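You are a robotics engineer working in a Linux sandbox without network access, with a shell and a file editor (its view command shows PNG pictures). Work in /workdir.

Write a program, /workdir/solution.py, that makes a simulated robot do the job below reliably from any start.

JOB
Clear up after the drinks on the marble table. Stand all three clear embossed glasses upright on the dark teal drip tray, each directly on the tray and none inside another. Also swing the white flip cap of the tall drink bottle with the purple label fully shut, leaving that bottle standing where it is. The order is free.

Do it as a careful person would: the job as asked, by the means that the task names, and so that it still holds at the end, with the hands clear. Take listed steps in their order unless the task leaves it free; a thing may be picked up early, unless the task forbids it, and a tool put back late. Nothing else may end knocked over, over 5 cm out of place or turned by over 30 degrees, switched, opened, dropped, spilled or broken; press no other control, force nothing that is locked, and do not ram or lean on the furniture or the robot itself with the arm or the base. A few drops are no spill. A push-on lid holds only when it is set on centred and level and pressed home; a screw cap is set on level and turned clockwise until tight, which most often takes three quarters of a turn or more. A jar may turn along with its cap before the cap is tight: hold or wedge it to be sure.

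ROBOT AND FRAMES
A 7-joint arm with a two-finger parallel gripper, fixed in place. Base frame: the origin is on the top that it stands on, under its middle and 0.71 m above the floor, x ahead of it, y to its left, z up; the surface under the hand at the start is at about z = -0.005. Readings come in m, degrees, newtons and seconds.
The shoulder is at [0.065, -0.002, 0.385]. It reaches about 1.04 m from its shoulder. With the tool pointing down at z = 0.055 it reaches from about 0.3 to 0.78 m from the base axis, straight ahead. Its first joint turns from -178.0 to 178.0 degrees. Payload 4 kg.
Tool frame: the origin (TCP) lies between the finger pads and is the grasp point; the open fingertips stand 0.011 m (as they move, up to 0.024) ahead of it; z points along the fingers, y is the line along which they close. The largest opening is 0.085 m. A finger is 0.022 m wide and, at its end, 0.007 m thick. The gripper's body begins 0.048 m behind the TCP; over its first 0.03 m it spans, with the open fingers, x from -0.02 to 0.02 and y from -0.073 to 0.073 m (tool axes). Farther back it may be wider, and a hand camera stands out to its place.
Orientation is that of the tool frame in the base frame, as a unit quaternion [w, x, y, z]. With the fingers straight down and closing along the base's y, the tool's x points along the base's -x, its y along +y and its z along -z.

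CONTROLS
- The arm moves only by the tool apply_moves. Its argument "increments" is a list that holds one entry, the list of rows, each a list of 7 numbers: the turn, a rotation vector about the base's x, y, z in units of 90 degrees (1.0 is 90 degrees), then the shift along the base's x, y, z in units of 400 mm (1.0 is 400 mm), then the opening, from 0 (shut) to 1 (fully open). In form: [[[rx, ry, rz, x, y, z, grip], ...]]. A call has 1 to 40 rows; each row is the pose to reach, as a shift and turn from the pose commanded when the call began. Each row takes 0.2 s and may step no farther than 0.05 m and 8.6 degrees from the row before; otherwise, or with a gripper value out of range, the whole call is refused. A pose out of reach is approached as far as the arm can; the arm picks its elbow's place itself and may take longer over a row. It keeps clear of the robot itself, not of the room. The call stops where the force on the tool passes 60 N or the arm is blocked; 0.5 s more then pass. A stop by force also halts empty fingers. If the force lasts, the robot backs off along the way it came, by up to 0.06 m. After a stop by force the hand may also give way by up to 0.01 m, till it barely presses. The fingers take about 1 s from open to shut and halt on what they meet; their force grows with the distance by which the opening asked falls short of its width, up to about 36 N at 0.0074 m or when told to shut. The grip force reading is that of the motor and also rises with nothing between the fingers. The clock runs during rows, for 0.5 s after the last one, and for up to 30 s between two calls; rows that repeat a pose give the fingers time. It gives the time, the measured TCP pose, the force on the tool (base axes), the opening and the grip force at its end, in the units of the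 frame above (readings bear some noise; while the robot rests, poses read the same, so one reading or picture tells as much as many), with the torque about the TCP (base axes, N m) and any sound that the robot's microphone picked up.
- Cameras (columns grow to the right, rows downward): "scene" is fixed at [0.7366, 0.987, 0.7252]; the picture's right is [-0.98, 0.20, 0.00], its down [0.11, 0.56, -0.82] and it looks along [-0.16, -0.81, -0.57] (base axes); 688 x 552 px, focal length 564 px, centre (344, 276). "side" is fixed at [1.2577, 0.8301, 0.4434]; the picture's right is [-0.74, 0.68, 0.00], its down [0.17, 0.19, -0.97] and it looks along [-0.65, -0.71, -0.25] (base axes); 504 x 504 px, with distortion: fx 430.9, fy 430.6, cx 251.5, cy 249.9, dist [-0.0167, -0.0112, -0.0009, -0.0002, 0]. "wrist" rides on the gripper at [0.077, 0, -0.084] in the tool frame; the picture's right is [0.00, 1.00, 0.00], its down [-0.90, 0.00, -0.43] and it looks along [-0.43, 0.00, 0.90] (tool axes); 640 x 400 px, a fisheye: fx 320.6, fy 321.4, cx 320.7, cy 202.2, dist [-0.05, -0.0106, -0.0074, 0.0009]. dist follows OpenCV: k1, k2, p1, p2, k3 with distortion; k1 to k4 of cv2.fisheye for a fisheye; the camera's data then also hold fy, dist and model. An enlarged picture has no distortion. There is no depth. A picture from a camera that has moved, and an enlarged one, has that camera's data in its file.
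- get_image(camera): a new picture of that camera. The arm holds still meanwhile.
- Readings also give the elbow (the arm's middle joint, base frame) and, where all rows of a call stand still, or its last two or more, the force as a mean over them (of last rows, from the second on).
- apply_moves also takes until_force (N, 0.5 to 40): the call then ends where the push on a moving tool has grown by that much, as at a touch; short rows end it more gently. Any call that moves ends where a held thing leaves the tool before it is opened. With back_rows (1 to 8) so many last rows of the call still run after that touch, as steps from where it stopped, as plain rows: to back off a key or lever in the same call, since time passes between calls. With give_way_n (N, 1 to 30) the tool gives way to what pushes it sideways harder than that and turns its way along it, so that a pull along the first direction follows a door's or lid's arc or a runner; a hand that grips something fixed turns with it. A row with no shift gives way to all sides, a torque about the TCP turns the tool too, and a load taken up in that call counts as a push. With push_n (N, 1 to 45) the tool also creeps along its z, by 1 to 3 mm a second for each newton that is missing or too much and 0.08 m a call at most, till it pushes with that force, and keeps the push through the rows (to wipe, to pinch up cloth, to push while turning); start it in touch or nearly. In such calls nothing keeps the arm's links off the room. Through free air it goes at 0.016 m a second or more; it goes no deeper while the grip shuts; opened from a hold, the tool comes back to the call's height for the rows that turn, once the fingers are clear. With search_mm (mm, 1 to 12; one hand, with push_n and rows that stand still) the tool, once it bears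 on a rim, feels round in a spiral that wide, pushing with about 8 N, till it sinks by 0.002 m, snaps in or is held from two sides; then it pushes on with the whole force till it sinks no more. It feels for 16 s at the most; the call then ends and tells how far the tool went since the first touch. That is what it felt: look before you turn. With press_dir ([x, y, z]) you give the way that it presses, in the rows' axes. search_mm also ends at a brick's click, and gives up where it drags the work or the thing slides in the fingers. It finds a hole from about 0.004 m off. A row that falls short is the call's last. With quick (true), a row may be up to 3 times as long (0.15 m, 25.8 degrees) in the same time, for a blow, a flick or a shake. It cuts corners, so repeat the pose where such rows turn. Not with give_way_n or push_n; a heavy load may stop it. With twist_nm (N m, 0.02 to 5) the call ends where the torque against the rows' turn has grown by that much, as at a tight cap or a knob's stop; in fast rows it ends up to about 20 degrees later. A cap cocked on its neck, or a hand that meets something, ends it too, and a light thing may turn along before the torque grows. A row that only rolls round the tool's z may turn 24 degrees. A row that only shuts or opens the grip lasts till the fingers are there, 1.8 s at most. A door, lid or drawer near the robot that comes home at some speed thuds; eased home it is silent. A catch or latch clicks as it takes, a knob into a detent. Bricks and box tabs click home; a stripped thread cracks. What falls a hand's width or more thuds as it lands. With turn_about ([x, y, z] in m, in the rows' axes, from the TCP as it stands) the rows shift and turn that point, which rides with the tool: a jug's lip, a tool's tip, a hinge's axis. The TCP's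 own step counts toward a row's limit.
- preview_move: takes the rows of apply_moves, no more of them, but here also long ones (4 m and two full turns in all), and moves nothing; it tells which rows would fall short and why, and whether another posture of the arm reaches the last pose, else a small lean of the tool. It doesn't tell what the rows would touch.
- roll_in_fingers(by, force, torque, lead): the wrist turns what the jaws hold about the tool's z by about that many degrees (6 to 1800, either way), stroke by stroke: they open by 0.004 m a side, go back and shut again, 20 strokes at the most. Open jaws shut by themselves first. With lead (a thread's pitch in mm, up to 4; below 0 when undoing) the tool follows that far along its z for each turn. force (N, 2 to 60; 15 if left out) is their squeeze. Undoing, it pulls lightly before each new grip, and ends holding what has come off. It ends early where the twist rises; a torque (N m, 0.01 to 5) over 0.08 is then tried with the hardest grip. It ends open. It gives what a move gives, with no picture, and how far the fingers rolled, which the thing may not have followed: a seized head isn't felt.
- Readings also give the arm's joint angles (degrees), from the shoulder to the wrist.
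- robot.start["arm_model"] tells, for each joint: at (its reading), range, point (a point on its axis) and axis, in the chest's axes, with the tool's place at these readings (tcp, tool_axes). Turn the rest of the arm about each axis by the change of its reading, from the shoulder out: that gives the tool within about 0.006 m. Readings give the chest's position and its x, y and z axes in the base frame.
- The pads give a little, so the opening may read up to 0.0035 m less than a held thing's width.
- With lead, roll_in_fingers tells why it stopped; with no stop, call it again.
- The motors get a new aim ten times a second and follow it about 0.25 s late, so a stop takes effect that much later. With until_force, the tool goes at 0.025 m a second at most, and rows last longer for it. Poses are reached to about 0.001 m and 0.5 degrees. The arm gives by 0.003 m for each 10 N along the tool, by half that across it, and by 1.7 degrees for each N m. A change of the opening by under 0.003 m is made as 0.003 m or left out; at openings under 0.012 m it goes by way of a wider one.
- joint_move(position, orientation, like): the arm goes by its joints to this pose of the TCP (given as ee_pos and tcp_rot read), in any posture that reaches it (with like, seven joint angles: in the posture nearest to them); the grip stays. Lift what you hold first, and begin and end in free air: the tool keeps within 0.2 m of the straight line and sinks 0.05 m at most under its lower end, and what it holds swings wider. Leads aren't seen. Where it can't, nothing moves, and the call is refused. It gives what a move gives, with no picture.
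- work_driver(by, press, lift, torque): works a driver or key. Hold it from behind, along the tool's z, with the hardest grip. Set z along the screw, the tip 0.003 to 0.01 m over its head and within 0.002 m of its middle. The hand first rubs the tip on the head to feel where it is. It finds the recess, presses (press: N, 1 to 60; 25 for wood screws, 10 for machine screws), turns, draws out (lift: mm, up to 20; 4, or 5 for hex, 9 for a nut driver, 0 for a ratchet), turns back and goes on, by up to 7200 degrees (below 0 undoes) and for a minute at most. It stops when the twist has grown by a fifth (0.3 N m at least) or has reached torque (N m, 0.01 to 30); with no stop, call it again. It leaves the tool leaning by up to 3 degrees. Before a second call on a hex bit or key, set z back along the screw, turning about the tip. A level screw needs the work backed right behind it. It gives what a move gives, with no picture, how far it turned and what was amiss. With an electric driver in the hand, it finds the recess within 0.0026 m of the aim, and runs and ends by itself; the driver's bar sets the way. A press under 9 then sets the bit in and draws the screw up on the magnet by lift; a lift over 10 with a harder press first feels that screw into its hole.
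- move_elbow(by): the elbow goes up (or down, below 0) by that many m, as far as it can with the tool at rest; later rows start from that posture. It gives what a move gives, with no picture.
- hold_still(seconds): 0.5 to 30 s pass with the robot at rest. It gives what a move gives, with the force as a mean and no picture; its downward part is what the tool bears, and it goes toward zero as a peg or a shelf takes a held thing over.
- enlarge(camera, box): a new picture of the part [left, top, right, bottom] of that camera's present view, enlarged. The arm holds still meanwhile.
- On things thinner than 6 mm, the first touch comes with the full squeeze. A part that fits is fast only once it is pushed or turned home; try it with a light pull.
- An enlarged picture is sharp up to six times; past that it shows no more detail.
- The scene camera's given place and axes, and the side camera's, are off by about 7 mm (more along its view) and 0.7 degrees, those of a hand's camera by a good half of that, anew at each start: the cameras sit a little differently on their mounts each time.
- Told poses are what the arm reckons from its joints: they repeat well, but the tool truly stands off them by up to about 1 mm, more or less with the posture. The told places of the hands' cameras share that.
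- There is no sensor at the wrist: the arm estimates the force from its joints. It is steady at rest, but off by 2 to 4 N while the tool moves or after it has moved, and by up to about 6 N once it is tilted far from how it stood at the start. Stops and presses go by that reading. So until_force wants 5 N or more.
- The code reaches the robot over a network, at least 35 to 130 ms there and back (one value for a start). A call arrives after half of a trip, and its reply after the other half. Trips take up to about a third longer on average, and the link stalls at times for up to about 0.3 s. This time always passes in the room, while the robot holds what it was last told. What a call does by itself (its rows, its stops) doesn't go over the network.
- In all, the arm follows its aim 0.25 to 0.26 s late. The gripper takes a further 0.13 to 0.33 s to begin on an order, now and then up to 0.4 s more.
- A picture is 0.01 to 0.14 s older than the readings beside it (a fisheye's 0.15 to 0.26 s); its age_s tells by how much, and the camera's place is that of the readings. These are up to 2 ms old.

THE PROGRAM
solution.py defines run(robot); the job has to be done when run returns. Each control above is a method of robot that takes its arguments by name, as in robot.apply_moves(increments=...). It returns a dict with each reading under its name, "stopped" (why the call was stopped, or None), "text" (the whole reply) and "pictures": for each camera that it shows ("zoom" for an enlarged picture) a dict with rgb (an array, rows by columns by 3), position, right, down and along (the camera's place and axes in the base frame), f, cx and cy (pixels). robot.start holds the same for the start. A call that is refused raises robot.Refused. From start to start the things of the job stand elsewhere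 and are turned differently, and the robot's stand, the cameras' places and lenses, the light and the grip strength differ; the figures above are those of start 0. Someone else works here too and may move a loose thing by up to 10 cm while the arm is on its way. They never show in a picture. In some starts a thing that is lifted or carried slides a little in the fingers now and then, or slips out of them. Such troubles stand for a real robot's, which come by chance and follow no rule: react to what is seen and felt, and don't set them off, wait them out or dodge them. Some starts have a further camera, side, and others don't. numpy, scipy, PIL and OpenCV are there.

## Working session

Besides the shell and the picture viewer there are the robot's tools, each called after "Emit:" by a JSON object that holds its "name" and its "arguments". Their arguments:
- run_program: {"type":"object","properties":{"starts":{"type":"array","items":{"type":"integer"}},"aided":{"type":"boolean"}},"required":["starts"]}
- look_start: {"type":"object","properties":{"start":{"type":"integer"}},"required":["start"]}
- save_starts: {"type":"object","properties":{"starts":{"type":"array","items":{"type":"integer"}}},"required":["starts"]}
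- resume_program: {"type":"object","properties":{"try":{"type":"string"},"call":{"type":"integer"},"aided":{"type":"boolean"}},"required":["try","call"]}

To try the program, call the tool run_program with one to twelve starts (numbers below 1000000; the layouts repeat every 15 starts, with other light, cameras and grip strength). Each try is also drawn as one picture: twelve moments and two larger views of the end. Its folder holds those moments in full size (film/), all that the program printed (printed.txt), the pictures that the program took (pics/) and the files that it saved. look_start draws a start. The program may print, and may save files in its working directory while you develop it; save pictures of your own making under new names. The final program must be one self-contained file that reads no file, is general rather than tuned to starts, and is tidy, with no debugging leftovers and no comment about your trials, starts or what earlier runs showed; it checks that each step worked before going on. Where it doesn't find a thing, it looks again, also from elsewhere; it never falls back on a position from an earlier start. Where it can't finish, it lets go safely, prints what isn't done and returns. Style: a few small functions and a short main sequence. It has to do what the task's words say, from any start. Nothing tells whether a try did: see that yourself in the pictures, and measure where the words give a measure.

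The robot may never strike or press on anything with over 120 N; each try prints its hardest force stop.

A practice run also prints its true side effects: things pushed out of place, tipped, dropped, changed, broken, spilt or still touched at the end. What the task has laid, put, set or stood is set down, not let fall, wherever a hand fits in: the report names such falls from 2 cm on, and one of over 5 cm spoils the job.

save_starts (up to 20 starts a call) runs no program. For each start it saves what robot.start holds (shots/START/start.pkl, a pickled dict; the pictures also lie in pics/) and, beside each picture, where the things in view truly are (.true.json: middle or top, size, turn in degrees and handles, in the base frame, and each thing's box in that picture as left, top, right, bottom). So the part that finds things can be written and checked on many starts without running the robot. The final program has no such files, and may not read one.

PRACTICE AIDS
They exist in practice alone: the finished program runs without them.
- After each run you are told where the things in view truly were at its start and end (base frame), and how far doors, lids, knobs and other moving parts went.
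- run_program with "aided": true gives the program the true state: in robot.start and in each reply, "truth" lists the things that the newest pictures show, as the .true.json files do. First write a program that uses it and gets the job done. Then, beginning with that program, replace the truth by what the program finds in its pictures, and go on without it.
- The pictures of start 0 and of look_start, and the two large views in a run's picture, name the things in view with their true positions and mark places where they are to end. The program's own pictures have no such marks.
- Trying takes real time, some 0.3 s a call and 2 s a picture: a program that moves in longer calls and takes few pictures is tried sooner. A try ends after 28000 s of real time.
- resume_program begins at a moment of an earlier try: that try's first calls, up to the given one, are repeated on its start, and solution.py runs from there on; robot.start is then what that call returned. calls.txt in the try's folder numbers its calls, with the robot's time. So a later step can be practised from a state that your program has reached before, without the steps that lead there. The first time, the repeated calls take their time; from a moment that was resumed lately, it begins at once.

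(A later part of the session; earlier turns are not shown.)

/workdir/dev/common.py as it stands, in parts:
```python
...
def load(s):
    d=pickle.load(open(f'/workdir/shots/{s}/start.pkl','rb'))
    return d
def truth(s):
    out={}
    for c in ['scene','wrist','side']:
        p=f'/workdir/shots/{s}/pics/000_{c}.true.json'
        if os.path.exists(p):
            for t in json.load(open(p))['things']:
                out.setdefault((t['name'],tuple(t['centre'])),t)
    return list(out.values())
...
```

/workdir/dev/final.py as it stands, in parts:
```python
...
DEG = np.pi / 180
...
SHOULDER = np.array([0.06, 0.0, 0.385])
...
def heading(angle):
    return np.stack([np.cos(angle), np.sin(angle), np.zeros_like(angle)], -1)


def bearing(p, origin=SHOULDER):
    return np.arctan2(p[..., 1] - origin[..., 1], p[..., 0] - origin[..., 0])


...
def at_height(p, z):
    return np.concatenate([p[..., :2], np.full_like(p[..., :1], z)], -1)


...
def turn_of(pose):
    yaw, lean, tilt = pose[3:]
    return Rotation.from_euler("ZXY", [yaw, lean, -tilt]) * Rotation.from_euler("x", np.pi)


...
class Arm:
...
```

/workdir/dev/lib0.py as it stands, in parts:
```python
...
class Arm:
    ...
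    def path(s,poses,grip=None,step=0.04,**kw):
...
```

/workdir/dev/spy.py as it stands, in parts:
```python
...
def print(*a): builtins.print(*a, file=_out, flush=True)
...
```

```bash
cd /workdir/runs; grep -v '^>' 011_start30/trace.txt | sed 's/F \[[^]]*\]//' | cut -c1-200 | sed -n 34,110p
```

```text
   55.5 [0.2484, 0.5488, 0.4205]  gap 0.0851 [-108, -15, -175, 96, -6, 33, 7]
== look_at_cap
   65.9 [0.8829, 0.0751, 0.3115]  gap 0.0 [-158, -64, -131, 36, -31, 58, -22]
   67.0 [0.8829, 0.075, 0.3113]  gap 0.0 [-158, -64, -131, 36, -31, 58, -22]
   70.7 [0.8865, -0.0213, 0.3116]  gap 0.0 [-175, -68, -111, 36, -90, 76, 57]
   71.8 [0.8867, -0.0211, 0.3114]  gap 0.0 [-175, -68, -111, 36, -89, 76, 57]
== push_cap
   74.2 [0.9212, -0.0341, 0.2614]  gap 0.0 [-159, -74, -104, 54, -91, 48, 32]
   75.3 [0.9213, -0.0341, 0.2619]  gap 0.0 [-159, -74, -104, 54, -91, 48, 32]
   78.3 [0.9219, -0.0338, 0.2109]  gap 0.0 [-159, -78, -106, 56, -95, 44, 35]
   79.5 [0.9219, -0.0338, 0.2113]  gap 0.0 [-159, -78, -106, 56, -95, 44, 35]
   81.8 [0.9282, -0.0245, 0.2221]  gap 0.0 [-159, -78, -105, 54, -92, 45, 31]
   85.8 [0.9769, 0.0255, 0.245]  gap 0.0 [-163, -80, -99, 31, -83, 49, 8] cap[0.973, 0.009, 0.198, 15.7]
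== press_cap
   87.6 [0.9811, 0.0308, 0.2397]  gap 0.0 [-164, -81, -98, 28, -82, 49, 4] cap[0.974, 0.01, 0.198, 5.3]
   92.8 [0.994, 0.0314, 0.3206]  gap 0.0 [-169, -77, -95, 16, -79, 54, -4] cap[0.973, 0.009, 0.198, -0.0] a touch in row 14; it went on from row 29 heard: click
   94.1 [0.9801, 0.031, 0.2998]  gap 0.0 [-166, -77, -96, 22, -80, 55, 0]
== look_at_cap
   95.3 [0.8838, 0.0692, 0.3147]  gap 0.0 [-153, -73, -90, 36, -72, 69, -14]
   96.4 [0.8835, 0.0684, 0.315]  gap 0.0 [-154, -73, -91, 35, -72, 69, -14]
   99.2 [0.8863, -0.0238, 0.3133]  gap 0.0 [-175, -69, -106, 35, -94, 78, 56]
   100.3 [0.8864, -0.0238, 0.3136]  gap 0.0 [-175, -69, -106, 35, -94, 78, 56]
== look_at_tray
   105.4 [0.3107, 0.2145, 0.3221]  gap 0.0851 [-85, -53, -71, 112, -49, 91, 64]
   106.5 [0.3107, 0.2145, 0.3221]  gap 0.0851 [-85, -53, -71, 112, -49, 91, 64]
== pinch_glass
   109.0 [0.4865, 0.3889, 0.2773]  gap 0.0323 [-107, -66, -91, 67, -65, 96, 43]
   110.1 [0.4866, 0.3889, 0.2776]  gap 0.0323 [-107, -66, -91, 67, -65, 96, 44]
   111.8 [0.4949, 0.3816, 0.1371]  gap 0.0323 [-107, -78, -97, 75, -74, 84, 48]
   112.9 [0.4949, 0.3815, 0.1373]  gap 0.0323 [-106, -78, -97, 75, -74, 84, 48]
   115.6 [0.4941, 0.3814, 0.092]  gap 0.0323 [-107, -81, -99, 76, -76, 80, 48]
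   117.0 [0.4941, 0.3812, 0.0919]  gap 0.0051 [-107, -81, -99, 76, -76, 80, 49] g0[0.523, 0.354, 0.05, 0]
   118.3 [0.4948, 0.3805, 0.1342]  gap 0.0051 [-106, -78, -96, 76, -74, 84, 48] g0[0.523, 0.353, 0.092, 1]
   122.9 [0.1916, 0.2238, 0.1338]  gap 0.0051 [-78, -43, -120, 139, -65, 35, 61] g0[0.222, 0.198, 0.092, 1]
== tray_has_moved
   124.0 [0.1919, 0.224, 0.1336]  gap 0.0051 [-78, -43, -120, 139, -65, 35, 61] g0[0.222, 0.199, 0.092, 1]
== let_go
   127.8 [0.192, 0.2245, 0.0951]  gap 0.0051 [-83, -49, -128, 140, -81, 33, 74] g0[0.222, 0.199, 0.053, 1] stopped in row 15: the force on the tool changed by as much as was asked; the commanded pose 
   129.0 [0.1921, 0.2245, 0.0951]  gap 0.02 [-83, -49, -128, 140, -81, 33, 74] g0[0.222, 0.199, 0.052, 0]
   131.2 [0.1908, 0.2238, 0.154]  gap 0.02 [-74, -40, -115, 138, -58, 38, 55]
== look_at_tray
   135.6 [0.1912, 0.2239, 0.2152]  gap 0.0851 [-112, -14, -169, 135, 3, 32, -9] out of reach, approached as far as the arm can: row 2 (row 2: the arm would meet the robot's body; short by 0.
   136.7 [0.1911, 0.2239, 0.2152]  gap 0.0851 [-112, -14, -169, 135, 3, 32, -9]
== pinch_glass
   138.5 [0.1911, 0.2239, 0.2152]  gap 0.032 [-112, -14, -169, 135, 3, 32, -9] out of reach, approached as far as the arm can: row 1 (row 1: the arm would meet the robot's body; short by 0.
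   139.6 [0.1911, 0.2239, 0.2152]  gap 0.032 [-112, -14, -169, 135, 3, 32, -9]
== let_go
   140.6 [0.1911, 0.2239, 0.2152]  gap 0.032 [-112, -14, -169, 135, 3, 32, -9]
   141.4 [0.1911, 0.2239, 0.2152]  gap 0.032 [-112, -14, -169, 135, 3, 32, -9] out of reach, approached as far as the arm can: row 1 (row 1: the arm would meet the robot's body; short by 0.
== look_for_glass
   142.7 [0.1911, 0.2239, 0.2152]  gap 0.0851 [-112, -14, -169, 135, 3, 32, -9] out of reach, approached as far as the arm can: row 1 (row 1: the arm would meet the robot's body; short by 0.
   143.8 [0.1911, 0.2239, 0.2152]  gap 0.0851 [-112, -14, -169, 135, 3, 32, -9]
== look_at_tray
   144.7 [0.1911, 0.2239, 0.2152]  gap 0.0851 [-112, -14, -169, 135, 3, 32, -9] out of reach, approached as far as the arm can: row 1 (row 1: the arm would meet the robot's body; short by 0.
   145.8 [0.1911, 0.2239, 0.2152]  gap 0.0851 [-112, -14, -169, 135, 3, 32, -9]
== survey
   147.1 [0.1911, 0.2239, 0.2152]  gap 0.0851 [-112, -14, -169, 135, 3, 32, -9] out of reach, approached as far as the arm can: row 1 (row 1: the arm would meet the robot's body; short by 0.
   148.2 [0.1911, 0.2239, 0.2152]  gap 0.0851 [-112, -14, -169, 135, 3, 32, -9]
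   149.1 [0.1911, 0.2239, 0.2152]  gap 0.0851 [-112, -14, -169, 135, 3, 32, -9] out of reach, approached as far as the arm can: row 1 (row 1: the arm would meet the robot's body; short by 0.
   150.2 [0.1911, 0.2239, 0.2152]  gap 0.0851 [-112, -14, -169, 135, 3, 32, -9]
   151.2 [0.1911, 0.2239, 0.2152]  gap 0.0851 [-112, -14, -169, 135, 3, 32, -9] out of reach, approached as far as the arm can: row 1 (row 1: the arm would meet the robot's body; short by 0.
   152.2 [0.1911, 0.2239, 0.2152]  gap 0.0851 [-112, -14, -169, 135, 3, 32, -9]
   153.2 [0.1911, 0.2239, 0.2152]  gap 0.0851 [-112, -14, -169, 135, 3, 32, -9] out of reach, approached as far as the arm can: row 1 (row 1: the arm would meet the robot's body; short by 0.
   154.3 [0.1911, 0.2239, 0.2152]  gap 0.0851 [-112, -14, -169, 135, 3, 32, -9]
   155.2 [0.1911, 0.2239, 0.2152]  gap 0.0851 [-112, -14, -169, 135, 3, 32, -9] out of reach, approached as far as the arm can: row 1 (row 1: the arm would meet the robot's body; short by 0.
   156.3 [0.1911, 0.2239, 0.2152]  gap 0.0851 [-112, -14, -169, 135, 3, 32, -9]
   157.2 [0.1911, 0.2239, 0.2152]  gap 0.0851 [-112, -14, -169, 135, 3, 32, -9] out of reach, approached as far as the arm can: row 1 (row 1: the arm would meet the robot's body; short by 0.
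   158.3 [0.1911, 0.2239, 0.2152]  gap 0.0851 [-112, -14, -169, 135, 3, 32, -9]
   159.2 [0.1911, 0.2239, 0.2152]  gap 0.0851 [-112, -14, -169, 135, 3, 32, -9] out of reach, approached as far as the arm can: row 1 (row 1: the arm would meet the robot's body; short by 0.
   160.3 [0.1911, 0.2239, 0.2152]  gap 0.0851 [-112, -14, -169, 135, 3, 32, -9]
   161.3 [0.1911, 0.2239, 0.2152]  gap 0.0851 [-112, -14, -169, 135, 3, 32, -9] out of reach, approached as far as the arm can: row 1 (row 1: the arm would meet the robot's body; short by 0.
   162.4 [0.1911, 0.2239, 0.2152]  gap 0.0851 [-112, -14, -169, 135, 3, 32, -9]
   163.3 [0.1911, 0.2239, 0.2152]  gap 0.0851 [-112, -14, -169, 135, 3, 32, -9] out of reach, approached as far as the arm can: row 1 (row 1: the arm would meet the robot's body; short by 0.
   164.4 [0.1911, 0.2239, 0.2152]  gap 0.0851 [-112, -14, -169, 135, 3, 32, -9]
   165.3 [0.1911, 0.2239, 0.2152]  gap 0.0851 [-112, -14, -169, 135, 3, 32, -9] out of reach, approached as far as the arm can: row 1 (row 1: the arm would meet the robot's body; short by 0.
   166.4 [0.1911, 0.2239, 0.2152]  gap 0.0851 [-112, -14, -169, 135, 3, 32, -9]
   167.3 [0.1911, 0.2239, 0.2152]  gap 0.0851 [-112, -14, -169, 135, 3, 32, -9] out of reach, approached as far as the arm can: row 1 (row 1: the arm would meet the robot's body; short by 0.
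```

```bash
cd /workdir; for f in runs/01[01]*/trace.txt; do echo -n "$f "; head -1 $f | sed 's/F \[[^]]*\]//; s/g0.*//'; done; python3 - <<'E'
import pickle,numpy as np
for s in range(20):
    d=pickle.load(open(f'shots/{s}/start.pkl','rb'))
    print(s,d['ee_pos'],np.round(d['tcp_rot'],2),np.round(d['joint angles']), d['elbow'])
d=pickle.load(open(f'shots/0/start.pkl','rb'))
import pprint; pprint.pprint(d['arm_model'])
E
grep -h 'out of reach' runs/011_start{34,42}/trace.txt | cut -c1-230; grep -n -m2 -A3 'out of reach' runs/011_start30/calls.txt | cut -c1-300; head -5 runs/011_start30/calls.txt | cut -c1-200
```

```text
runs/010_start14/trace.txt    0.0 [0.5164, -0.0827, 0.3731]  gap 0.0853 [21, 27, 49, 85, -21, 77, -150] 
runs/010_start2/trace.txt    0.0 [0.5049, 0.1569, 0.4473]  gap 0.0851 [-6, 28, -43, 70, 18, 89, 146] 
runs/010_start5/trace.txt    0.0 [0.4842, 0.2236, 0.3683]  gap 0.0851 [7, 29, -33, 80, 16, 75, 139] 
runs/010_start7/trace.txt    0.0 [0.4533, 0.3005, 0.4081]  gap 0.0852 [32, 26, -9, 72, 4, 82, 140] 
runs/011_start30/trace.txt    0.0 [0.3766, -0.0051, 0.4494]  gap 0.0851 [-113, -29, -74, 96, -27, 92, -140] 
runs/011_start31/trace.txt    0.0 [0.4433, -0.0754, 0.4496]  gap 0.0852 [19, 12, 38, 87, -7, 83, -160] 
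runs/011_start33/trace.txt    0.0 [0.4342, 0.1116, 0.3838]  gap 0.0851 [-28, 23, -62, 95, 21, 75, 142] 
runs/011_start34/trace.txt    0.0 [0.4266, -0.0357, 0.4414]  gap 0.0853 [-132, -39, -76, 90, -38, 98, -128] 
runs/011_start36/trace.txt    0.0 [0.2819, 0.346, 0.4561]  gap 0.0852 [55, 14, -2, 82, 1, 85, 122] 
runs/011_start38/trace.txt    0.0 [0.5228, -0.1482, 0.3622]  gap 0.0853 [12, 31, 49, 82, -24, 77, -142] 
runs/011_start39/trace.txt    0.0 [0.4596, -0.0168, 0.3972]  gap 0.0853 [127, -52, 74, 94, 50, 100, 130] 
runs/011_start40/trace.txt    0.0 [0.478, -0.2582, 0.3604]  gap 0.0852 [-15, 28, 27, 80, -13, 74, -137] 
runs/011_start41/trace.txt    0.0 [0.4519, 0.0856, 0.3748]  gap 0.0851 [-22, 20, -46, 94, 15, 72, 152] 
runs/011_start42/trace.txt    0.0 [0.4553, -0.0643, 0.4003]  gap 0.0853 [118, -45, 81, 94, 45, 94, 143] 
runs/011_start43/trace.txt    0.0 [0.4646, 0.2818, 0.3785]  gap 0.0853 [26, 27, -14, 77, 6, 77, 140] 
0 [0.2399, 0.3922, 0.391] [0. 0. 1. 0.] [ 65.  18.  -1.  88.   0.  74. 115.] [0.12, 0.1141, 0.7849]
1 [0.4896, 0.2357, 0.4366] [0. 0. 1. 0.] [ 13.  27. -28.  68.  12.  87. 142.] [0.247, 0.036, 0.7598]
2 [0.5049, 0.1569, 0.4473] [0. 0. 1. 0.] [ -6.  28. -43.  70.  18.  89. 146.] [0.2489, -0.0261, 0.76]
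3 [0.4506, -0.0905, 0.4217] [ 0. -0.  1.  0.] [   7.   13.   26.   90.   -6.   79. -160.] [0.1581, 0.0061, 0.794]
4 [0.4145, -0.1982, 0.397] [0. 0. 1. 0.] [  -6.   15.   31.   92.   -8.   75. -142.] [0.171, -0.017, 0.7902]
5 [0.4842, 0.2236, 0.3683] [0. 0. 1. 0.] [  7.  29. -33.  80.  16.  75. 139.] [0.258, 0.019, 0.7559]
6 [0.5099, 0.071, 0.38] [0. 0. 1. 0.] [-24.  31. -54.  83.  25.  79. 149.] [0.249, -0.0938, 0.749]
7 [0.4533, 0.3005, 0.4081] [0. 0. 1. 0.] [ 32.  26.  -9.  72.   4.  82. 140.] [0.221, 0.0932, 0.763]
8 [0.3945, 0.2364, 0.4291] [-0.  0.  1. -0.] [ 17.  16. -24.  86.   6.  80. 138.] [0.1669, 0.0271, 0.7909]
9 [0.459, -0.0303, 0.3757] [0. 0. 1. 0.] [  42.   22.   64.   97.  -20.   74. -153.] [0.1869, 0.1, 0.774]
10 [0.4615, -0.2872, 0.3654] [ 0. -0.  1. -0.] [ -20.   28.   25.   79.  -12.   75. -134.] [0.2451, -0.074, 0.7562]
11 [0.3479, 0.3721, 0.3529] [0. 0. 1. 0.] [ 48.  25.  -7.  85.   3.  70. 125.] [0.1819, 0.1258, 0.7671]
12 [0.4319, 0.3302, 0.4032] [0. 0. 1. 0.] [ 39.  26.  -4.  72.   2.  81. 137.] [0.2081, 0.114, 0.7621]
13 [0.2378, 0.3935, 0.3538] [0. 0. 1. 0.] [ 61.  20.  -6.  92.   2.  68. 112.] [0.1328, 0.121, 0.781]
14 [0.5164, -0.0827, 0.3731] [ 0.  0.  1. -0.] [  21.   27.   49.   85.  -21.   77. -150.] [0.247, 0.063, 0.7569]
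15 [0.4962, 0.1842, 0.4584] [-0.  0.  1.  0.] [ -1.  28. -42.  68.  18.  91. 143.] [0.25, -0.0111, 0.7602]
16 [0.5094, 0.1896, 0.3628] [0. 0. 1. 0.] [  0.  31. -38.  79.  19.  76. 141.] [0.2751, -0.006, 0.747]
17 [0.3859, 0.2497, 0.4412] [ 0.  0.  1. -0.] [ 20.  15. -23.  84.   6.  82. 137.] [0.1629, 0.0319, 0.792]
18 [0.4373, -0.1421, 0.41] [ 0. -0.  1.  0.] [   2.   14.   30.   91.   -7.   77. -152.] [0.165, -0.0029, 0.7921]
19 [0.3981, 0.1891, 0.3813] [0. 0. 1. 0.] [  1.  16. -36.  96.  10.  71. 141.] [0.1709, -0.0051, 0.791]
{'at': [64.64, 17.86, -0.77, 87.85, 0.24, 74.28, 114.55],
 'axis': [[0.0, 0.0, 1.0],
          [-0.9036, 0.4284, 0.0],
          [-0.1314, -0.2771, -0.9518],
          [-0.909, 0.4167, 0.0041],
          [-0.4001, -0.8756, 0.2707],
          [-0.9095, 0.4157, 0.0001],
          [-0.0001, -0.0004, 1.0]],
 'point': [[0.06, 0.0, -0.1283],
           [0.0649, -0.0023, 0.0],
           [0.0983, 0.0533, 0.2003],
           [0.1201, 0.1142, 0.4006],
           [0.1977, 0.2994, 0.3442],
           [0.2399, 0.3922, 0.3155],
           [0.2398, 0.3923, 0.148]],
 'range': [[-175.0, 175.0],
           [-126.0, 126.0],
           [-175.0, 175.0],
           [2.0, 145.0],
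           [-175.0, 175.0],
           [-117.0, 117.0],
           [-175.0, 175.0]],
 'slides': [False, False, False, False, False, False, False],
 'tcp': [0.2398, 0.3924, 0.006],
 'tool_axes': [[-1.0, 0.0002, -0.0001],
               [0.0002, 1.0, 0.0004],
               [0.0001, 0.0004, -1.0]]}
   3.5 [0.2163, -0.2904, 0.4257] F [-0.7, 1.0, 0.7] gap 0.0853 [-176, -16, -93, 99, -17, 80, -11] out of reach, approached as far as the arm can: row 13 (row 13: joint 1 at its end (1 is at the shoulder); sho
   19.8 [0.1373, 0.3109, 0.4193] F [1.5, 0.0, -1.3] gap 0.0853 [-96, -2, -167, 102, 0, 76, 5] out of reach, approached as far as the arm can: row 1 (row 1: the arm would meet the robot's body; short by 0.
   34.8 [0.3125, -0.3723, 0.4211] F [0.4, 0.7, -1.4] gap 0.0853 [-175, -29, -86, 100, -42, 68, 42] out of reach, approached as far as the arm can: row 4 (row 4: joint 1 at its end (1 is at the shoulder); short
   36.9 [0.3121, -0.3738, 0.4208] F [0.4, 0.9, -0.9] gap 0.0853 [-176, -29, -86, 100, -42, 68, 42] out of reach, approached as far as the arm can: row 1 (row 1: joint 1 at its end (1 is at the shoulder); short
   39.0 [0.3398, -0.384, 0.421] F [-0.3, -0.1, -1.2] gap 0.0853 [-176, -30, -88, 99, -45, 65, 42] out of reach, approached as far as the arm can: row 1 (row 1: joint 1 at its end (1 is at the shoulder); short
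   56.3 [0.2495, 0.5473, 0.4203] F [2.7, 0.4, 0.1] gap 0.0853 [-108, -15, -175, 96, -6, 34, 7] out of reach, approached as far as the arm can: row 7 (row 7: the arm would meet the robot's body; short by 0.
   23.8 [0.1444, 0.3373, 0.4219] F [0.4, -0.4, -1.0] gap 0.0853 [174, -4, 96, 103, 5, 71, -3] out of reach, approached as far as the arm can: row 1 (row 1: joint 1 at its end (1 is at the shoulder); short
   59.6 [0.4407, 0.4371, 0.4209] F [0.6, 0.5, -0.1] gap 0.0853 [176, -41, 91, 98, 68, 58, -51] out of reach, approached as far as the arm can: row 1 (row 1: joint 1 at its end (1 is at the shoulder); short
   129.5 [0.5346, 0.2684, 0.2917] F [0.4, 1.2, 0.8] gap 0.032 [175, -62, 95, 77, 64, 93, -38] out of reach, approached as far as the arm can: row 7 (row 7: joint 1 at its end (1 is at the shoulder); short
   131.6 [0.5382, 0.2694, 0.2866] F [1.1, -0.2, 0.6] gap 0.032 [176, -63, 95, 77, 65, 93, -38] out of reach, approached as far as the arm can: row 1 (row 1: joint 1 at its end (1 is at the shoulder); short
   133.9 [0.5417, 0.2704, 0.2757] F [0.9, -0.3, 0.6] gap 0.032 [175, -67, 90, 77, 70, 96, -40] out of reach, approached as far as the arm can: row 1 (row 1: joint 1 at its end (1 is at the shoulder); short
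   137.7 [0.5434, 0.2698, 0.2964] F [0.5, 0.6, 0.0] gap 0.02 [175, -63, 94, 76, 65, 94, -37] out of reach, approached as far as the arm can: row 2 (row 2: joint 1 at its end (1 is at the shoulder); short
   139.1 [0.5546, 0.2695, 0.3142] F [0.5, 1.0, -0.6] gap 0.0853 [175, -65, 88, 73, 69, 99, -38] out of reach, approached as far as the arm can: row 1 (row 1: joint 1 at its end (1 is at the shoulder); short
   146.2 [0.5351, 0.2687, 0.2912] F [0.8, -1.0, -0.1] gap 0.0317 [176, -64, 93, 77, 66, 95, -39] out of reach, approached as far as the arm can: row 7 (row 7: joint 1 at its end (1 is at the shoulder); short
   148.2 [0.5364, 0.2688, 0.2893] F [-0.4, -0.9, 0.6] gap 0.0317 [175, -63, 95, 77, 65, 94, -38] out of reach, approached as far as the arm can: row 1 (row 1: joint 1 at its end (1 is at the shoulder); short
   150.3 [0.5394, 0.2689, 0.2838] F [-0.2, 0.5, -0.4] gap 0.0317 [176, -64, 94, 77, 66, 94, -38] out of reach, approached as far as the arm can: row 1 (row 1: joint 1 at its end (1 is at the shoulder); short
   154.1 [0.5411, 0.2682, 0.3042] F [0.5, -0.2, -0.4] gap 0.02 [175, -62, 93, 75, 65, 95, -38] out of reach, approached as far as the arm can: row 2 (row 2: joint 1 at its end (1 is at the shoulder); short
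   155.5 [0.5484, 0.268, 0.315] F [0.7, 0.9, 0.1] gap 0.0853 [175, -61, 94, 73, 64, 95, -36] out of reach, approached as far as the arm can: row 1 (row 1: joint 1 at its end (1 is at the shoulder); short
   191.9 [0.6413, 0.2408, 0.2826] F [1.1, 0.4, 0.1] gap 0.0317 [175, -70, 94, 54, 68, 96, -34] out of reach, approached as far as the arm can: row 9 (row 9: joint 1 at its end (1 is at the shoulder); short
1 3.6 s apply_moves
2 4.7 s hold_still
3 4.8 s get_image
4 7.0 s apply_moves
5 8.1 s hold_still
```

Emit:
{"name": "save_starts", "arguments": {"starts": [30,39,34,42,45,61,77,108,124,205,333,517,1002,4711,20003,99999,123456,500010,765432,999998]}}

```text
shots/30: start.pkl, pics/000_scene.true.json, pics/000_wrist.true.json, pics/000_side.true.json
shots/39: start.pkl, pics/000_scene.true.json, pics/000_wrist.true.json, pics/000_side.true.json
shots/34: start.pkl, pics/000_scene.true.json, pics/000_wrist.true.json, pics/000_side.true.json
shots/42: start.pkl, pics/000_scene.true.json, pics/000_wrist.true.json, pics/000_side.true.json
shots/45: start.pkl, pics/000_scene.true.json, pics/000_wrist.true.json, pics/000_side.true.json
shots/61: start.pkl, pics/000_scene.true.json, pics/000_wrist.true.json, pics/000_side.true.json
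shots/77: start.pkl, pics/000_scene.true.json, pics/000_wrist.true.json, pics/000_side.true.json
shots/108: start.pkl, pics/000_scene.true.json, pics/000_wrist.true.json, pics/000_side.true.json
shots/124: start.pkl, pics/000_scene.true.json, pics/000_wrist.true.json, pics/000_side.true.json
shots/205: start.pkl, pics/000_scene.true.json, pics/000_wrist.true.json, pics/000_side.true.json
shots/333: start.pkl, pics/000_scene.true.json, pics/000_wrist.true.json, pics/000_side.true.json
shots/517: start.pkl, pics/000_scene.true.json, pics/000_wrist.true.json, pics/000_side.true.json
shots/1002: start.pkl, pics/000_scene.true.json, pics/000_wrist.true.json, pics/000_side.true.json
shots/4711: start.pkl, pics/000_scene.true.json, pics/000_wrist.true.json, pics/000_side.true.json
shots/20003: start.pkl, pics/000_scene.true.json, pics/000_wrist.true.json, pics/000_side.true.json
shots/99999: start.pkl, pics/000_scene.true.json, pics/000_wrist.true.json, pics/000_side.true.json
shots/123456: start.pkl, pics/000_scene.true.json, pics/000_wrist.true.json, pics/000_side.true.json
shots/500010: start.pkl, pics/000_scene.true.json, pics/000_wrist.true.json, pics/000_side.true.json
shots/765432: start.pkl, pics/000_scene.true.json, pics/000_wrist.true.json, pics/000_side.true.json
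shots/999998: start.pkl, pics/000_scene.true.json, pics/000_wrist.true.json, pics/000_side.true.json
```

```bash
cd /workdir; python3 - <<'E'
import pickle,numpy as np,os,sys
sys.path.insert(0,'dev')
from common import *
for s in sorted(map(int,os.listdir('shots'))):
    if s<20: continue
    d=load(s)
    t=truth(s)
    g=lambda n:[np.round(x['centre'][:2],2).tolist() for x in t if x['name']==n]
    print(s,s%15,np.round(d['ee_pos'],2),np.round(d['joint angles']).astype(int),'tray',g('drip tray'),'g',g('embossed glass'),'cap',g('bottle flip cap'))
E
grep -h 'out of reach' runs/011_start42/printed.txt | head -2; ls runs/011_start30; head -c 1500 runs/011_start30/printed.txt
```

```text
30 0 [ 0.38 -0.01  0.45] [-113  -29  -74   96  -27   92 -140] tray [[0.3, 0.21]] g [[0.52, 0.36], [0.73, 0.45], [0.78, 0.21]] cap [[0.96, -0.01]]
34 4 [ 0.43 -0.04  0.44] [-132  -39  -76   90  -38   98 -128] tray [[0.38, 0.11]] g [[0.33, 0.3], [0.65, 0.08], [0.56, 0.24]] cap [[0.83, -0.12]]
39 9 [ 0.46 -0.02  0.4 ] [127 -52  74  94  50 100 130] tray [[0.32, 0.18]] g [[0.62, 0.32], [0.72, 0.03], [0.82, 0.24]] cap [[0.94, -0.1]]
42 12 [ 0.46 -0.06  0.4 ] [118 -45  81  94  45  94 143] tray [[0.35, 0.14]] g [[0.59, 0.01], [0.74, -0.08], [0.64, 0.29]] cap [[0.81, -0.24]]
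45 0 [ 0.48 -0.16  0.4 ] [  12   24   48   84  -18   80 -142] tray [[0.3, 0.21]] g [[0.52, 0.36], [0.73, 0.45], [0.78, 0.21]] cap [[0.96, -0.01]]
61 1 [ 0.44 -0.32  0.37] [ -31   27   15   78   -7   76 -134] tray [[0.37, 0.02]] g [[0.49, 0.22], [0.74, 0.03], [0.72, 0.25]] cap [[0.91, -0.16]]
77 2 [ 0.44 -0.32  0.37] [ -30   27   15   79   -7   75 -134] tray [[0.33, 0.2]] g [[0.57, 0.44], [0.77, 0.22], [0.9, 0.14]] cap [[0.95, -0.03]]
108 3 [0.34 0.34 0.44] [ 55  17   7  79  -2  84 131] tray [[0.51, -0.01]] g [[0.65, 0.37], [0.66, 0.16], [0.82, 0.21]] cap [[0.96, -0.12]]
124 4 [0.45 0.1  0.39] [-30  26 -64  92  23  77 143] tray [[0.38, 0.11]] g [[0.33, 0.3], [0.65, 0.08], [0.56, 0.24]] cap [[0.83, -0.12]]
205 10 [ 0.45 -0.07  0.42] [117 -44  80  90  43  96 145] tray [[0.35, 0.16]] g [[0.66, 0.5], [0.66, 0.16], [0.81, 0.17]] cap [[0.95, -0.09]]
333 3 [0.45 0.09 0.38] [-27  24 -56  93  21  74 147] tray [[0.51, -0.01]] g [[0.65, 0.37], [0.66, 0.16], [0.82, 0.21]] cap [[0.96, -0.12]]
517 7 [0.47 0.19 0.4 ] [ -3  26 -43  81  18  80 140] tray [[0.17, -0.29]] g [[0.22, 0.26], [0.44, 0.12], [0.36, 0.28]] cap [[0.76, 0.05]]
1002 12 [ 0.43 -0.12  0.38] [  30   19   64   99  -18   73 -142] tray [[0.35, 0.14]] g [[0.59, 0.01], [0.74, -0.08], [0.64, 0.29]] cap [[0.81, -0.24]]
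4711 1 [0.38 0.34 0.39] [ 42  23  -6  81   2  76 131] tray [[0.37, 0.02]] g [[0.49, 0.22], [0.74, 0.03], [0.72, 0.25]] cap [[0.91, -0.16]]
20003 8 [ 0.35 -0.29  0.45] [ -42   14    4   82   -1   84 -134] tray [[0.35, 0.17]] g [[0.57, 0.25], [0.88, 0.02], [0.87, 0.19]] cap [[0.95, -0.15]]
99999 9 [0.34 0.35 0.36] [ 48  21  -4  89   2  70 128] tray [[0.32, 0.18]] g [[0.62, 0.32], [0.72, 0.03], [0.82, 0.24]] cap [[0.94, -0.1]]
123456 6 [0.28 0.43 0.37] [ 66  26   4  80  -2  74 118] tray [[0.36, 0.18]] g [[0.68, 0.23], [0.7, 0.38], [0.81, 0.49]] cap [[0.96, -0.02]]
500010 0 [0.5  0.18 0.45] [ -1  28 -42  68  18  90 143] tray [[0.3, 0.21]] g [[0.52, 0.36], [0.73, 0.45], [0.78, 0.21]] cap [[0.96, -0.01]]
765432 12 [ 0.48 -0.26  0.38] [ -14   28   29   79  -13   77 -136] tray [[0.35, 0.14]] g [[0.59, 0.01], [0.74, -0.08], [0.64, 0.29]] cap [[0.81, -0.24]]
999998 8 [ 0.35 -0.3   0.36] [ -43   17    4   95   -1   68 -133] tray [[0.35, 0.17]] g [[0.57, 0.25], [0.88, 0.02], [0.87, 0.19]] cap [[0.95, -0.15]]
calls.txt
film
film.png
log.pkl
pics
printed.txt
solution.py
trace.txt
```

```bash
cd /workdir; cat dev/final.py > solution.py; cat >> solution.py <<'E'

def run(robot):
    arm = Arm(robot)
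    print(np.round(robot.start['joint angles']))
    b = bearing(arm.pose)
    pose = np.array([*at_height(SHOULDER + 0.4 * heading(b), 0.42), b, 0, 0])
    try:
        r = robot.joint_move(position=pose[:3].tolist(), orientation=np.roll(turn_of(pose).as_quat(), 1).tolist(), like=[b / DEG, 15, 0, 90, 0, 75, 0])
        print(r['text'])
    except robot.Refused as e:
        print('REFUSED', e)
    raise SystemError('test only')
E
python3 - <<'E'
import re,glob,numpy as np
for f in sorted(glob.glob('/workdir/runs/01[01]*/trace.txt')):
    J=np.array([eval(m.group(1)) for l in open(f) if (m:=re.search(r'gap \S+ (\[[^]]*\])',l))])
    print(f.split('/')[-2],J[4:].min(0),J[4:].max(0))
E
```

```text
010_start14 [-96   1 -61  50 -24   2 -72] [ 66  67  41 140  35  81  33]
010_start2 [-60   2 -35  20 -15  -7 -45] [ 52  72  38 131  20  90  40]
010_start5 [-54   1 -25  18 -17  14 -46] [ 91  73  45 127  19  96  38]
010_start7 [-107    1  -67   13  -26    6  -66] [ 69  65  61 137  61  97  52]
011_start30 [-175  -81 -175   16  -95   32  -22] [-74  -3 -71 140   3  96  74]
011_start31 [-44   2 -29  22 -25   6 -34] [ 68  73  47 136  17  93  42]
011_start33 [-69   1 -47  23  -9  13 -39] [ 46  73  27 110  28 100  38]
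011_start34 [-176  -73 -175   21  -77   34  -23] [-89  -2 -86 133   0  90  92]
011_start36 [-43   1 -35  23 -41 -30 -27] [ 73  78  66 136   3  87  59]
011_start38 [-48   2 -34  22 -22   2 -35] [ 63  74  38 140  10  90  42]
011_start39 [ 45 -80  61  26   2  29 -67] [176  -5 150 116 102 102  13]
011_start40 [-62   2 -60  23 -11   1 -70] [ 52  75  24 142  43  90  35]
011_start41 [-122    1  -76   17  -11   10  -76] [ 49  64  33 134  71  94  24]
011_start42 [ 67 -84  68  16   2  34 -81] [176  -2 150 135  86 101   0]
011_start43 [-46   1 -15  20 -25   5 -32] [ 86  72  58 139  11  85  43]
```

Emit:
{"name": "save_starts", "arguments": {"starts": [600,601,602,603,604,605,606,607,608,609,610,611,612,613,614,615,616,617,618,619]}}

```text
shots/600: start.pkl, pics/000_scene.true.json, pics/000_wrist.true.json, pics/000_side.true.json
shots/601: start.pkl, pics/000_scene.true.json, pics/000_wrist.true.json, pics/000_side.true.json
shots/602: start.pkl, pics/000_scene.true.json, pics/000_wrist.true.json, pics/000_side.true.json
shots/603: start.pkl, pics/000_scene.true.json, pics/000_wrist.true.json, pics/000_side.true.json
shots/604: start.pkl, pics/000_scene.true.json, pics/000_wrist.true.json, pics/000_side.true.json
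shots/605: start.pkl, pics/000_scene.true.json, pics/000_wrist.true.json, pics/000_side.true.json
shots/606: start.pkl, pics/000_scene.true.json, pics/000_wrist.true.json, pics/000_side.true.json
shots/607: start.pkl, pics/000_scene.true.json, pics/000_wrist.true.json, pics/000_side.true.json
shots/608: start.pkl, pics/000_scene.true.json, pics/000_wrist.true.json, pics/000_side.true.json
shots/609: start.pkl, pics/000_scene.true.json, pics/000_wrist.true.json, pics/000_side.true.json
shots/610: start.pkl, pics/000_scene.true.json, pics/000_wrist.true.json, pics/000_side.true.json
shots/611: start.pkl, pics/000_scene.true.json, pics/000_wrist.true.json, pics/000_side.true.json
shots/612: start.pkl, pics/000_scene.true.json, pics/000_wrist.true.json, pics/000_side.true.json
shots/613: start.pkl, pics/000_scene.true.json, pics/000_wrist.true.json, pics/000_side.true.json
shots/614: start.pkl, pics/000_scene.true.json, pics/000_wrist.true.json, pics/000_side.true.json
shots/615: start.pkl, pics/000_scene.true.json, pics/000_wrist.true.json, pics/000_side.true.json
shots/616: start.pkl, pics/000_scene.true.json, pics/000_wrist.true.json, pics/000_side.true.json
shots/617: start.pkl, pics/000_scene.true.json, pics/000_wrist.true.json, pics/000_side.true.json
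shots/618: start.pkl, pics/000_scene.true.json, pics/000_wrist.true.json, pics/000_side.true.json
shots/619: start.pkl, pics/000_scene.true.json, pics/000_wrist.true.json, pics/000_side.true.json
```

Emit:
{"name": "save_starts", "arguments": {"starts": [620,621,622,623,624,625,626,627,628,629,630,631,632,633,634,635,636,637,638,639]}}

```text
shots/620: start.pkl, pics/000_scene.true.json, pics/000_wrist.true.json, pics/000_side.true.json
shots/621: start.pkl, pics/000_scene.true.json, pics/000_wrist.true.json, pics/000_side.true.json
shots/622: start.pkl, pics/000_scene.true.json, pics/000_wrist.true.json, pics/000_side.true.json
shots/623: start.pkl, pics/000_scene.true.json, pics/000_wrist.true.json, pics/000_side.true.json
shots/624: start.pkl, pics/000_scene.true.json, pics/000_wrist.true.json, pics/000_side.true.json
shots/625: start.pkl, pics/000_scene.true.json, pics/000_wrist.true.json, pics/000_side.true.json
shots/626: start.pkl, pics/000_scene.true.json, pics/000_wrist.true.json, pics/000_side.true.json
shots/627: start.pkl, pics/000_scene.true.json, pics/000_wrist.true.json, pics/000_side.true.json
shots/628: start.pkl, pics/000_scene.true.json, pics/000_wrist.true.json, pics/000_side.true.json
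shots/629: start.pkl, pics/000_scene.true.json, pics/000_wrist.true.json, pics/000_side.true.json
shots/630: start.pkl, pics/000_scene.true.json, pics/000_wrist.true.json, pics/000_side.true.json
shots/631: start.pkl, pics/000_scene.true.json, pics/000_wrist.true.json, pics/000_side.true.json
shots/632: start.pkl, pics/000_scene.true.json, pics/000_wrist.true.json, pics/000_side.true.json
shots/633: start.pkl, pics/000_scene.true.json, pics/000_wrist.true.json, pics/000_side.true.json
shots/634: start.pkl, pics/000_scene.true.json, pics/000_wrist.true.json, pics/000_side.true.json
shots/635: start.pkl, pics/000_scene.true.json, pics/000_wrist.true.json, pics/000_side.true.json
shots/636: start.pkl, pics/000_scene.true.json, pics/000_wrist.true.json, pics/000_side.true.json
shots/637: start.pkl, pics/000_scene.true.json, pics/000_wrist.true.json, pics/000_side.true.json
shots/638: start.pkl, pics/000_scene.true.json, pics/000_wrist.true.json, pics/000_side.true.json
shots/639: start.pkl, pics/000_scene.true.json, pics/000_wrist.true.json, pics/000_side.true.json
```

```bash
cd /workdir; python3 - <<'E'
import pickle,numpy as np,os,sys
sys.path.insert(0,'dev')
from common import *
P=[]
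for s in sorted(map(int,os.listdir('shots'))):
    d=load(s); q=np.round(d['joint angles']).astype(int); P.append([*d['ee_pos'],*d['tcp_rot'],*d['chest position']])
    w=d['pictures']['wrist']
    if abs(q[6])>158 or q[1]<8 or abs(q[2])>65: print(s,s%15,np.round(d['ee_pos'],2),q)
print(np.min(P,0),np.max(P,0))
B=[]
for s in sorted(map(int,os.listdir('shots'))):
    d=load(s); w=d['pictures']['wrist']; g=w['rgb'].mean(-1)
    br=w['rgb'][g>=np.median(g)].astype(float)
    B.append((s,np.median(g),np.percentile(g,90),(w['rgb'].max(-1)>=254).mean(),*np.median(-np.diff(np.log(br+4)),0),w['f'], np.median(abs(cv2.Laplacian(g,cv2.CV_64F)))))
B=np.array(B); np.set_printoptions(precision=2,suppress=True)
for c,n in enumerate(['s','med','p90','sat','rg','gb','f','noise']):
    if c: o=np.argsort(B[:,c]); print(n,[(int(B[i,0]),round(B[i,c],2).item()) for i in [*o[:3],*o[-3:]]])
E
```

```text
3 3 [ 0.45 -0.09  0.42] [   7   13   26   90   -6   79 -160]
30 0 [ 0.38 -0.01  0.45] [-113  -29  -74   96  -27   92 -140]
34 4 [ 0.43 -0.04  0.44] [-132  -39  -76   90  -38   98 -128]
39 9 [ 0.46 -0.02  0.4 ] [127 -52  74  94  50 100 130]
42 12 [ 0.46 -0.06  0.4 ] [118 -45  81  94  45  94 143]
205 10 [ 0.45 -0.07  0.42] [117 -44  80  90  43  96 145]
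606 6 [0.45 0.08 0.44] [-32  24 -67  85  22  86 146]
614 14 [ 0.46 -0.    0.37] [126 -43  88  99  43  85 137]
616 1 [ 0.45 -0.06  0.37] [  46   38   95   99  -38   86 -127]
625 10 [ 0.46 -0.01  0.4 ] [-45  26 -66  91  24  79 157]
626 11 [ 0.47 -0.05  0.44] [  24   16   43   84  -11   84 -161]
632 2 [0.46 0.04 0.44] [-42  39 -92  85  39  95 134]
633 3 [ 0.46 -0.05  0.41] [120 -46  79  92  45  96 140]
639 9 [0.43 0.04 0.41] [-47  24 -75  94  24  80 148]
[ 4.530e-02 -3.626e-01  3.485e-01 -1.000e-03 -1.000e-03  1.000e+00
 -2.000e-03 -3.000e-04 -2.000e-04  3.846e-01] [5.402e-01 4.348e-01 4.615e-01 1.000e-03 2.000e-03 1.000e+00 2.000e-03
 3.000e-04 2.000e-04 3.851e-01]
med [(623, 78.0), (639, 84.33), (14, 88.0), (4, 134.0), (124, 134.33), (638, 135.33)]
p90 [(639, 99.33), (623, 103.67), (612, 107.33), (3, 164.33), (124, 168.67), (4, 171.33)]
sat [(7, 0.0), (5, 0.0), (15, 0.0), (4, 0.02), (605, 0.02), (18, 0.02)]
rg [(123456, -0.14), (765432, -0.13), (605, -0.12), (603, 0.03), (1, 0.04), (108, 0.06)]
gb [(4711, -0.11), (123456, -0.1), (765432, -0.09), (34, 0.02), (108, 0.02), (603, 0.05)]
f [(0, 320.6), (1, 320.6), (2, 320.6), (500010, 320.6), (765432, 320.6), (999998, 320.6)]
noise [(108, 1.67), (1, 1.67), (17, 1.67), (602, 5.0), (9, 5.33), (631, 5.67)]
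```

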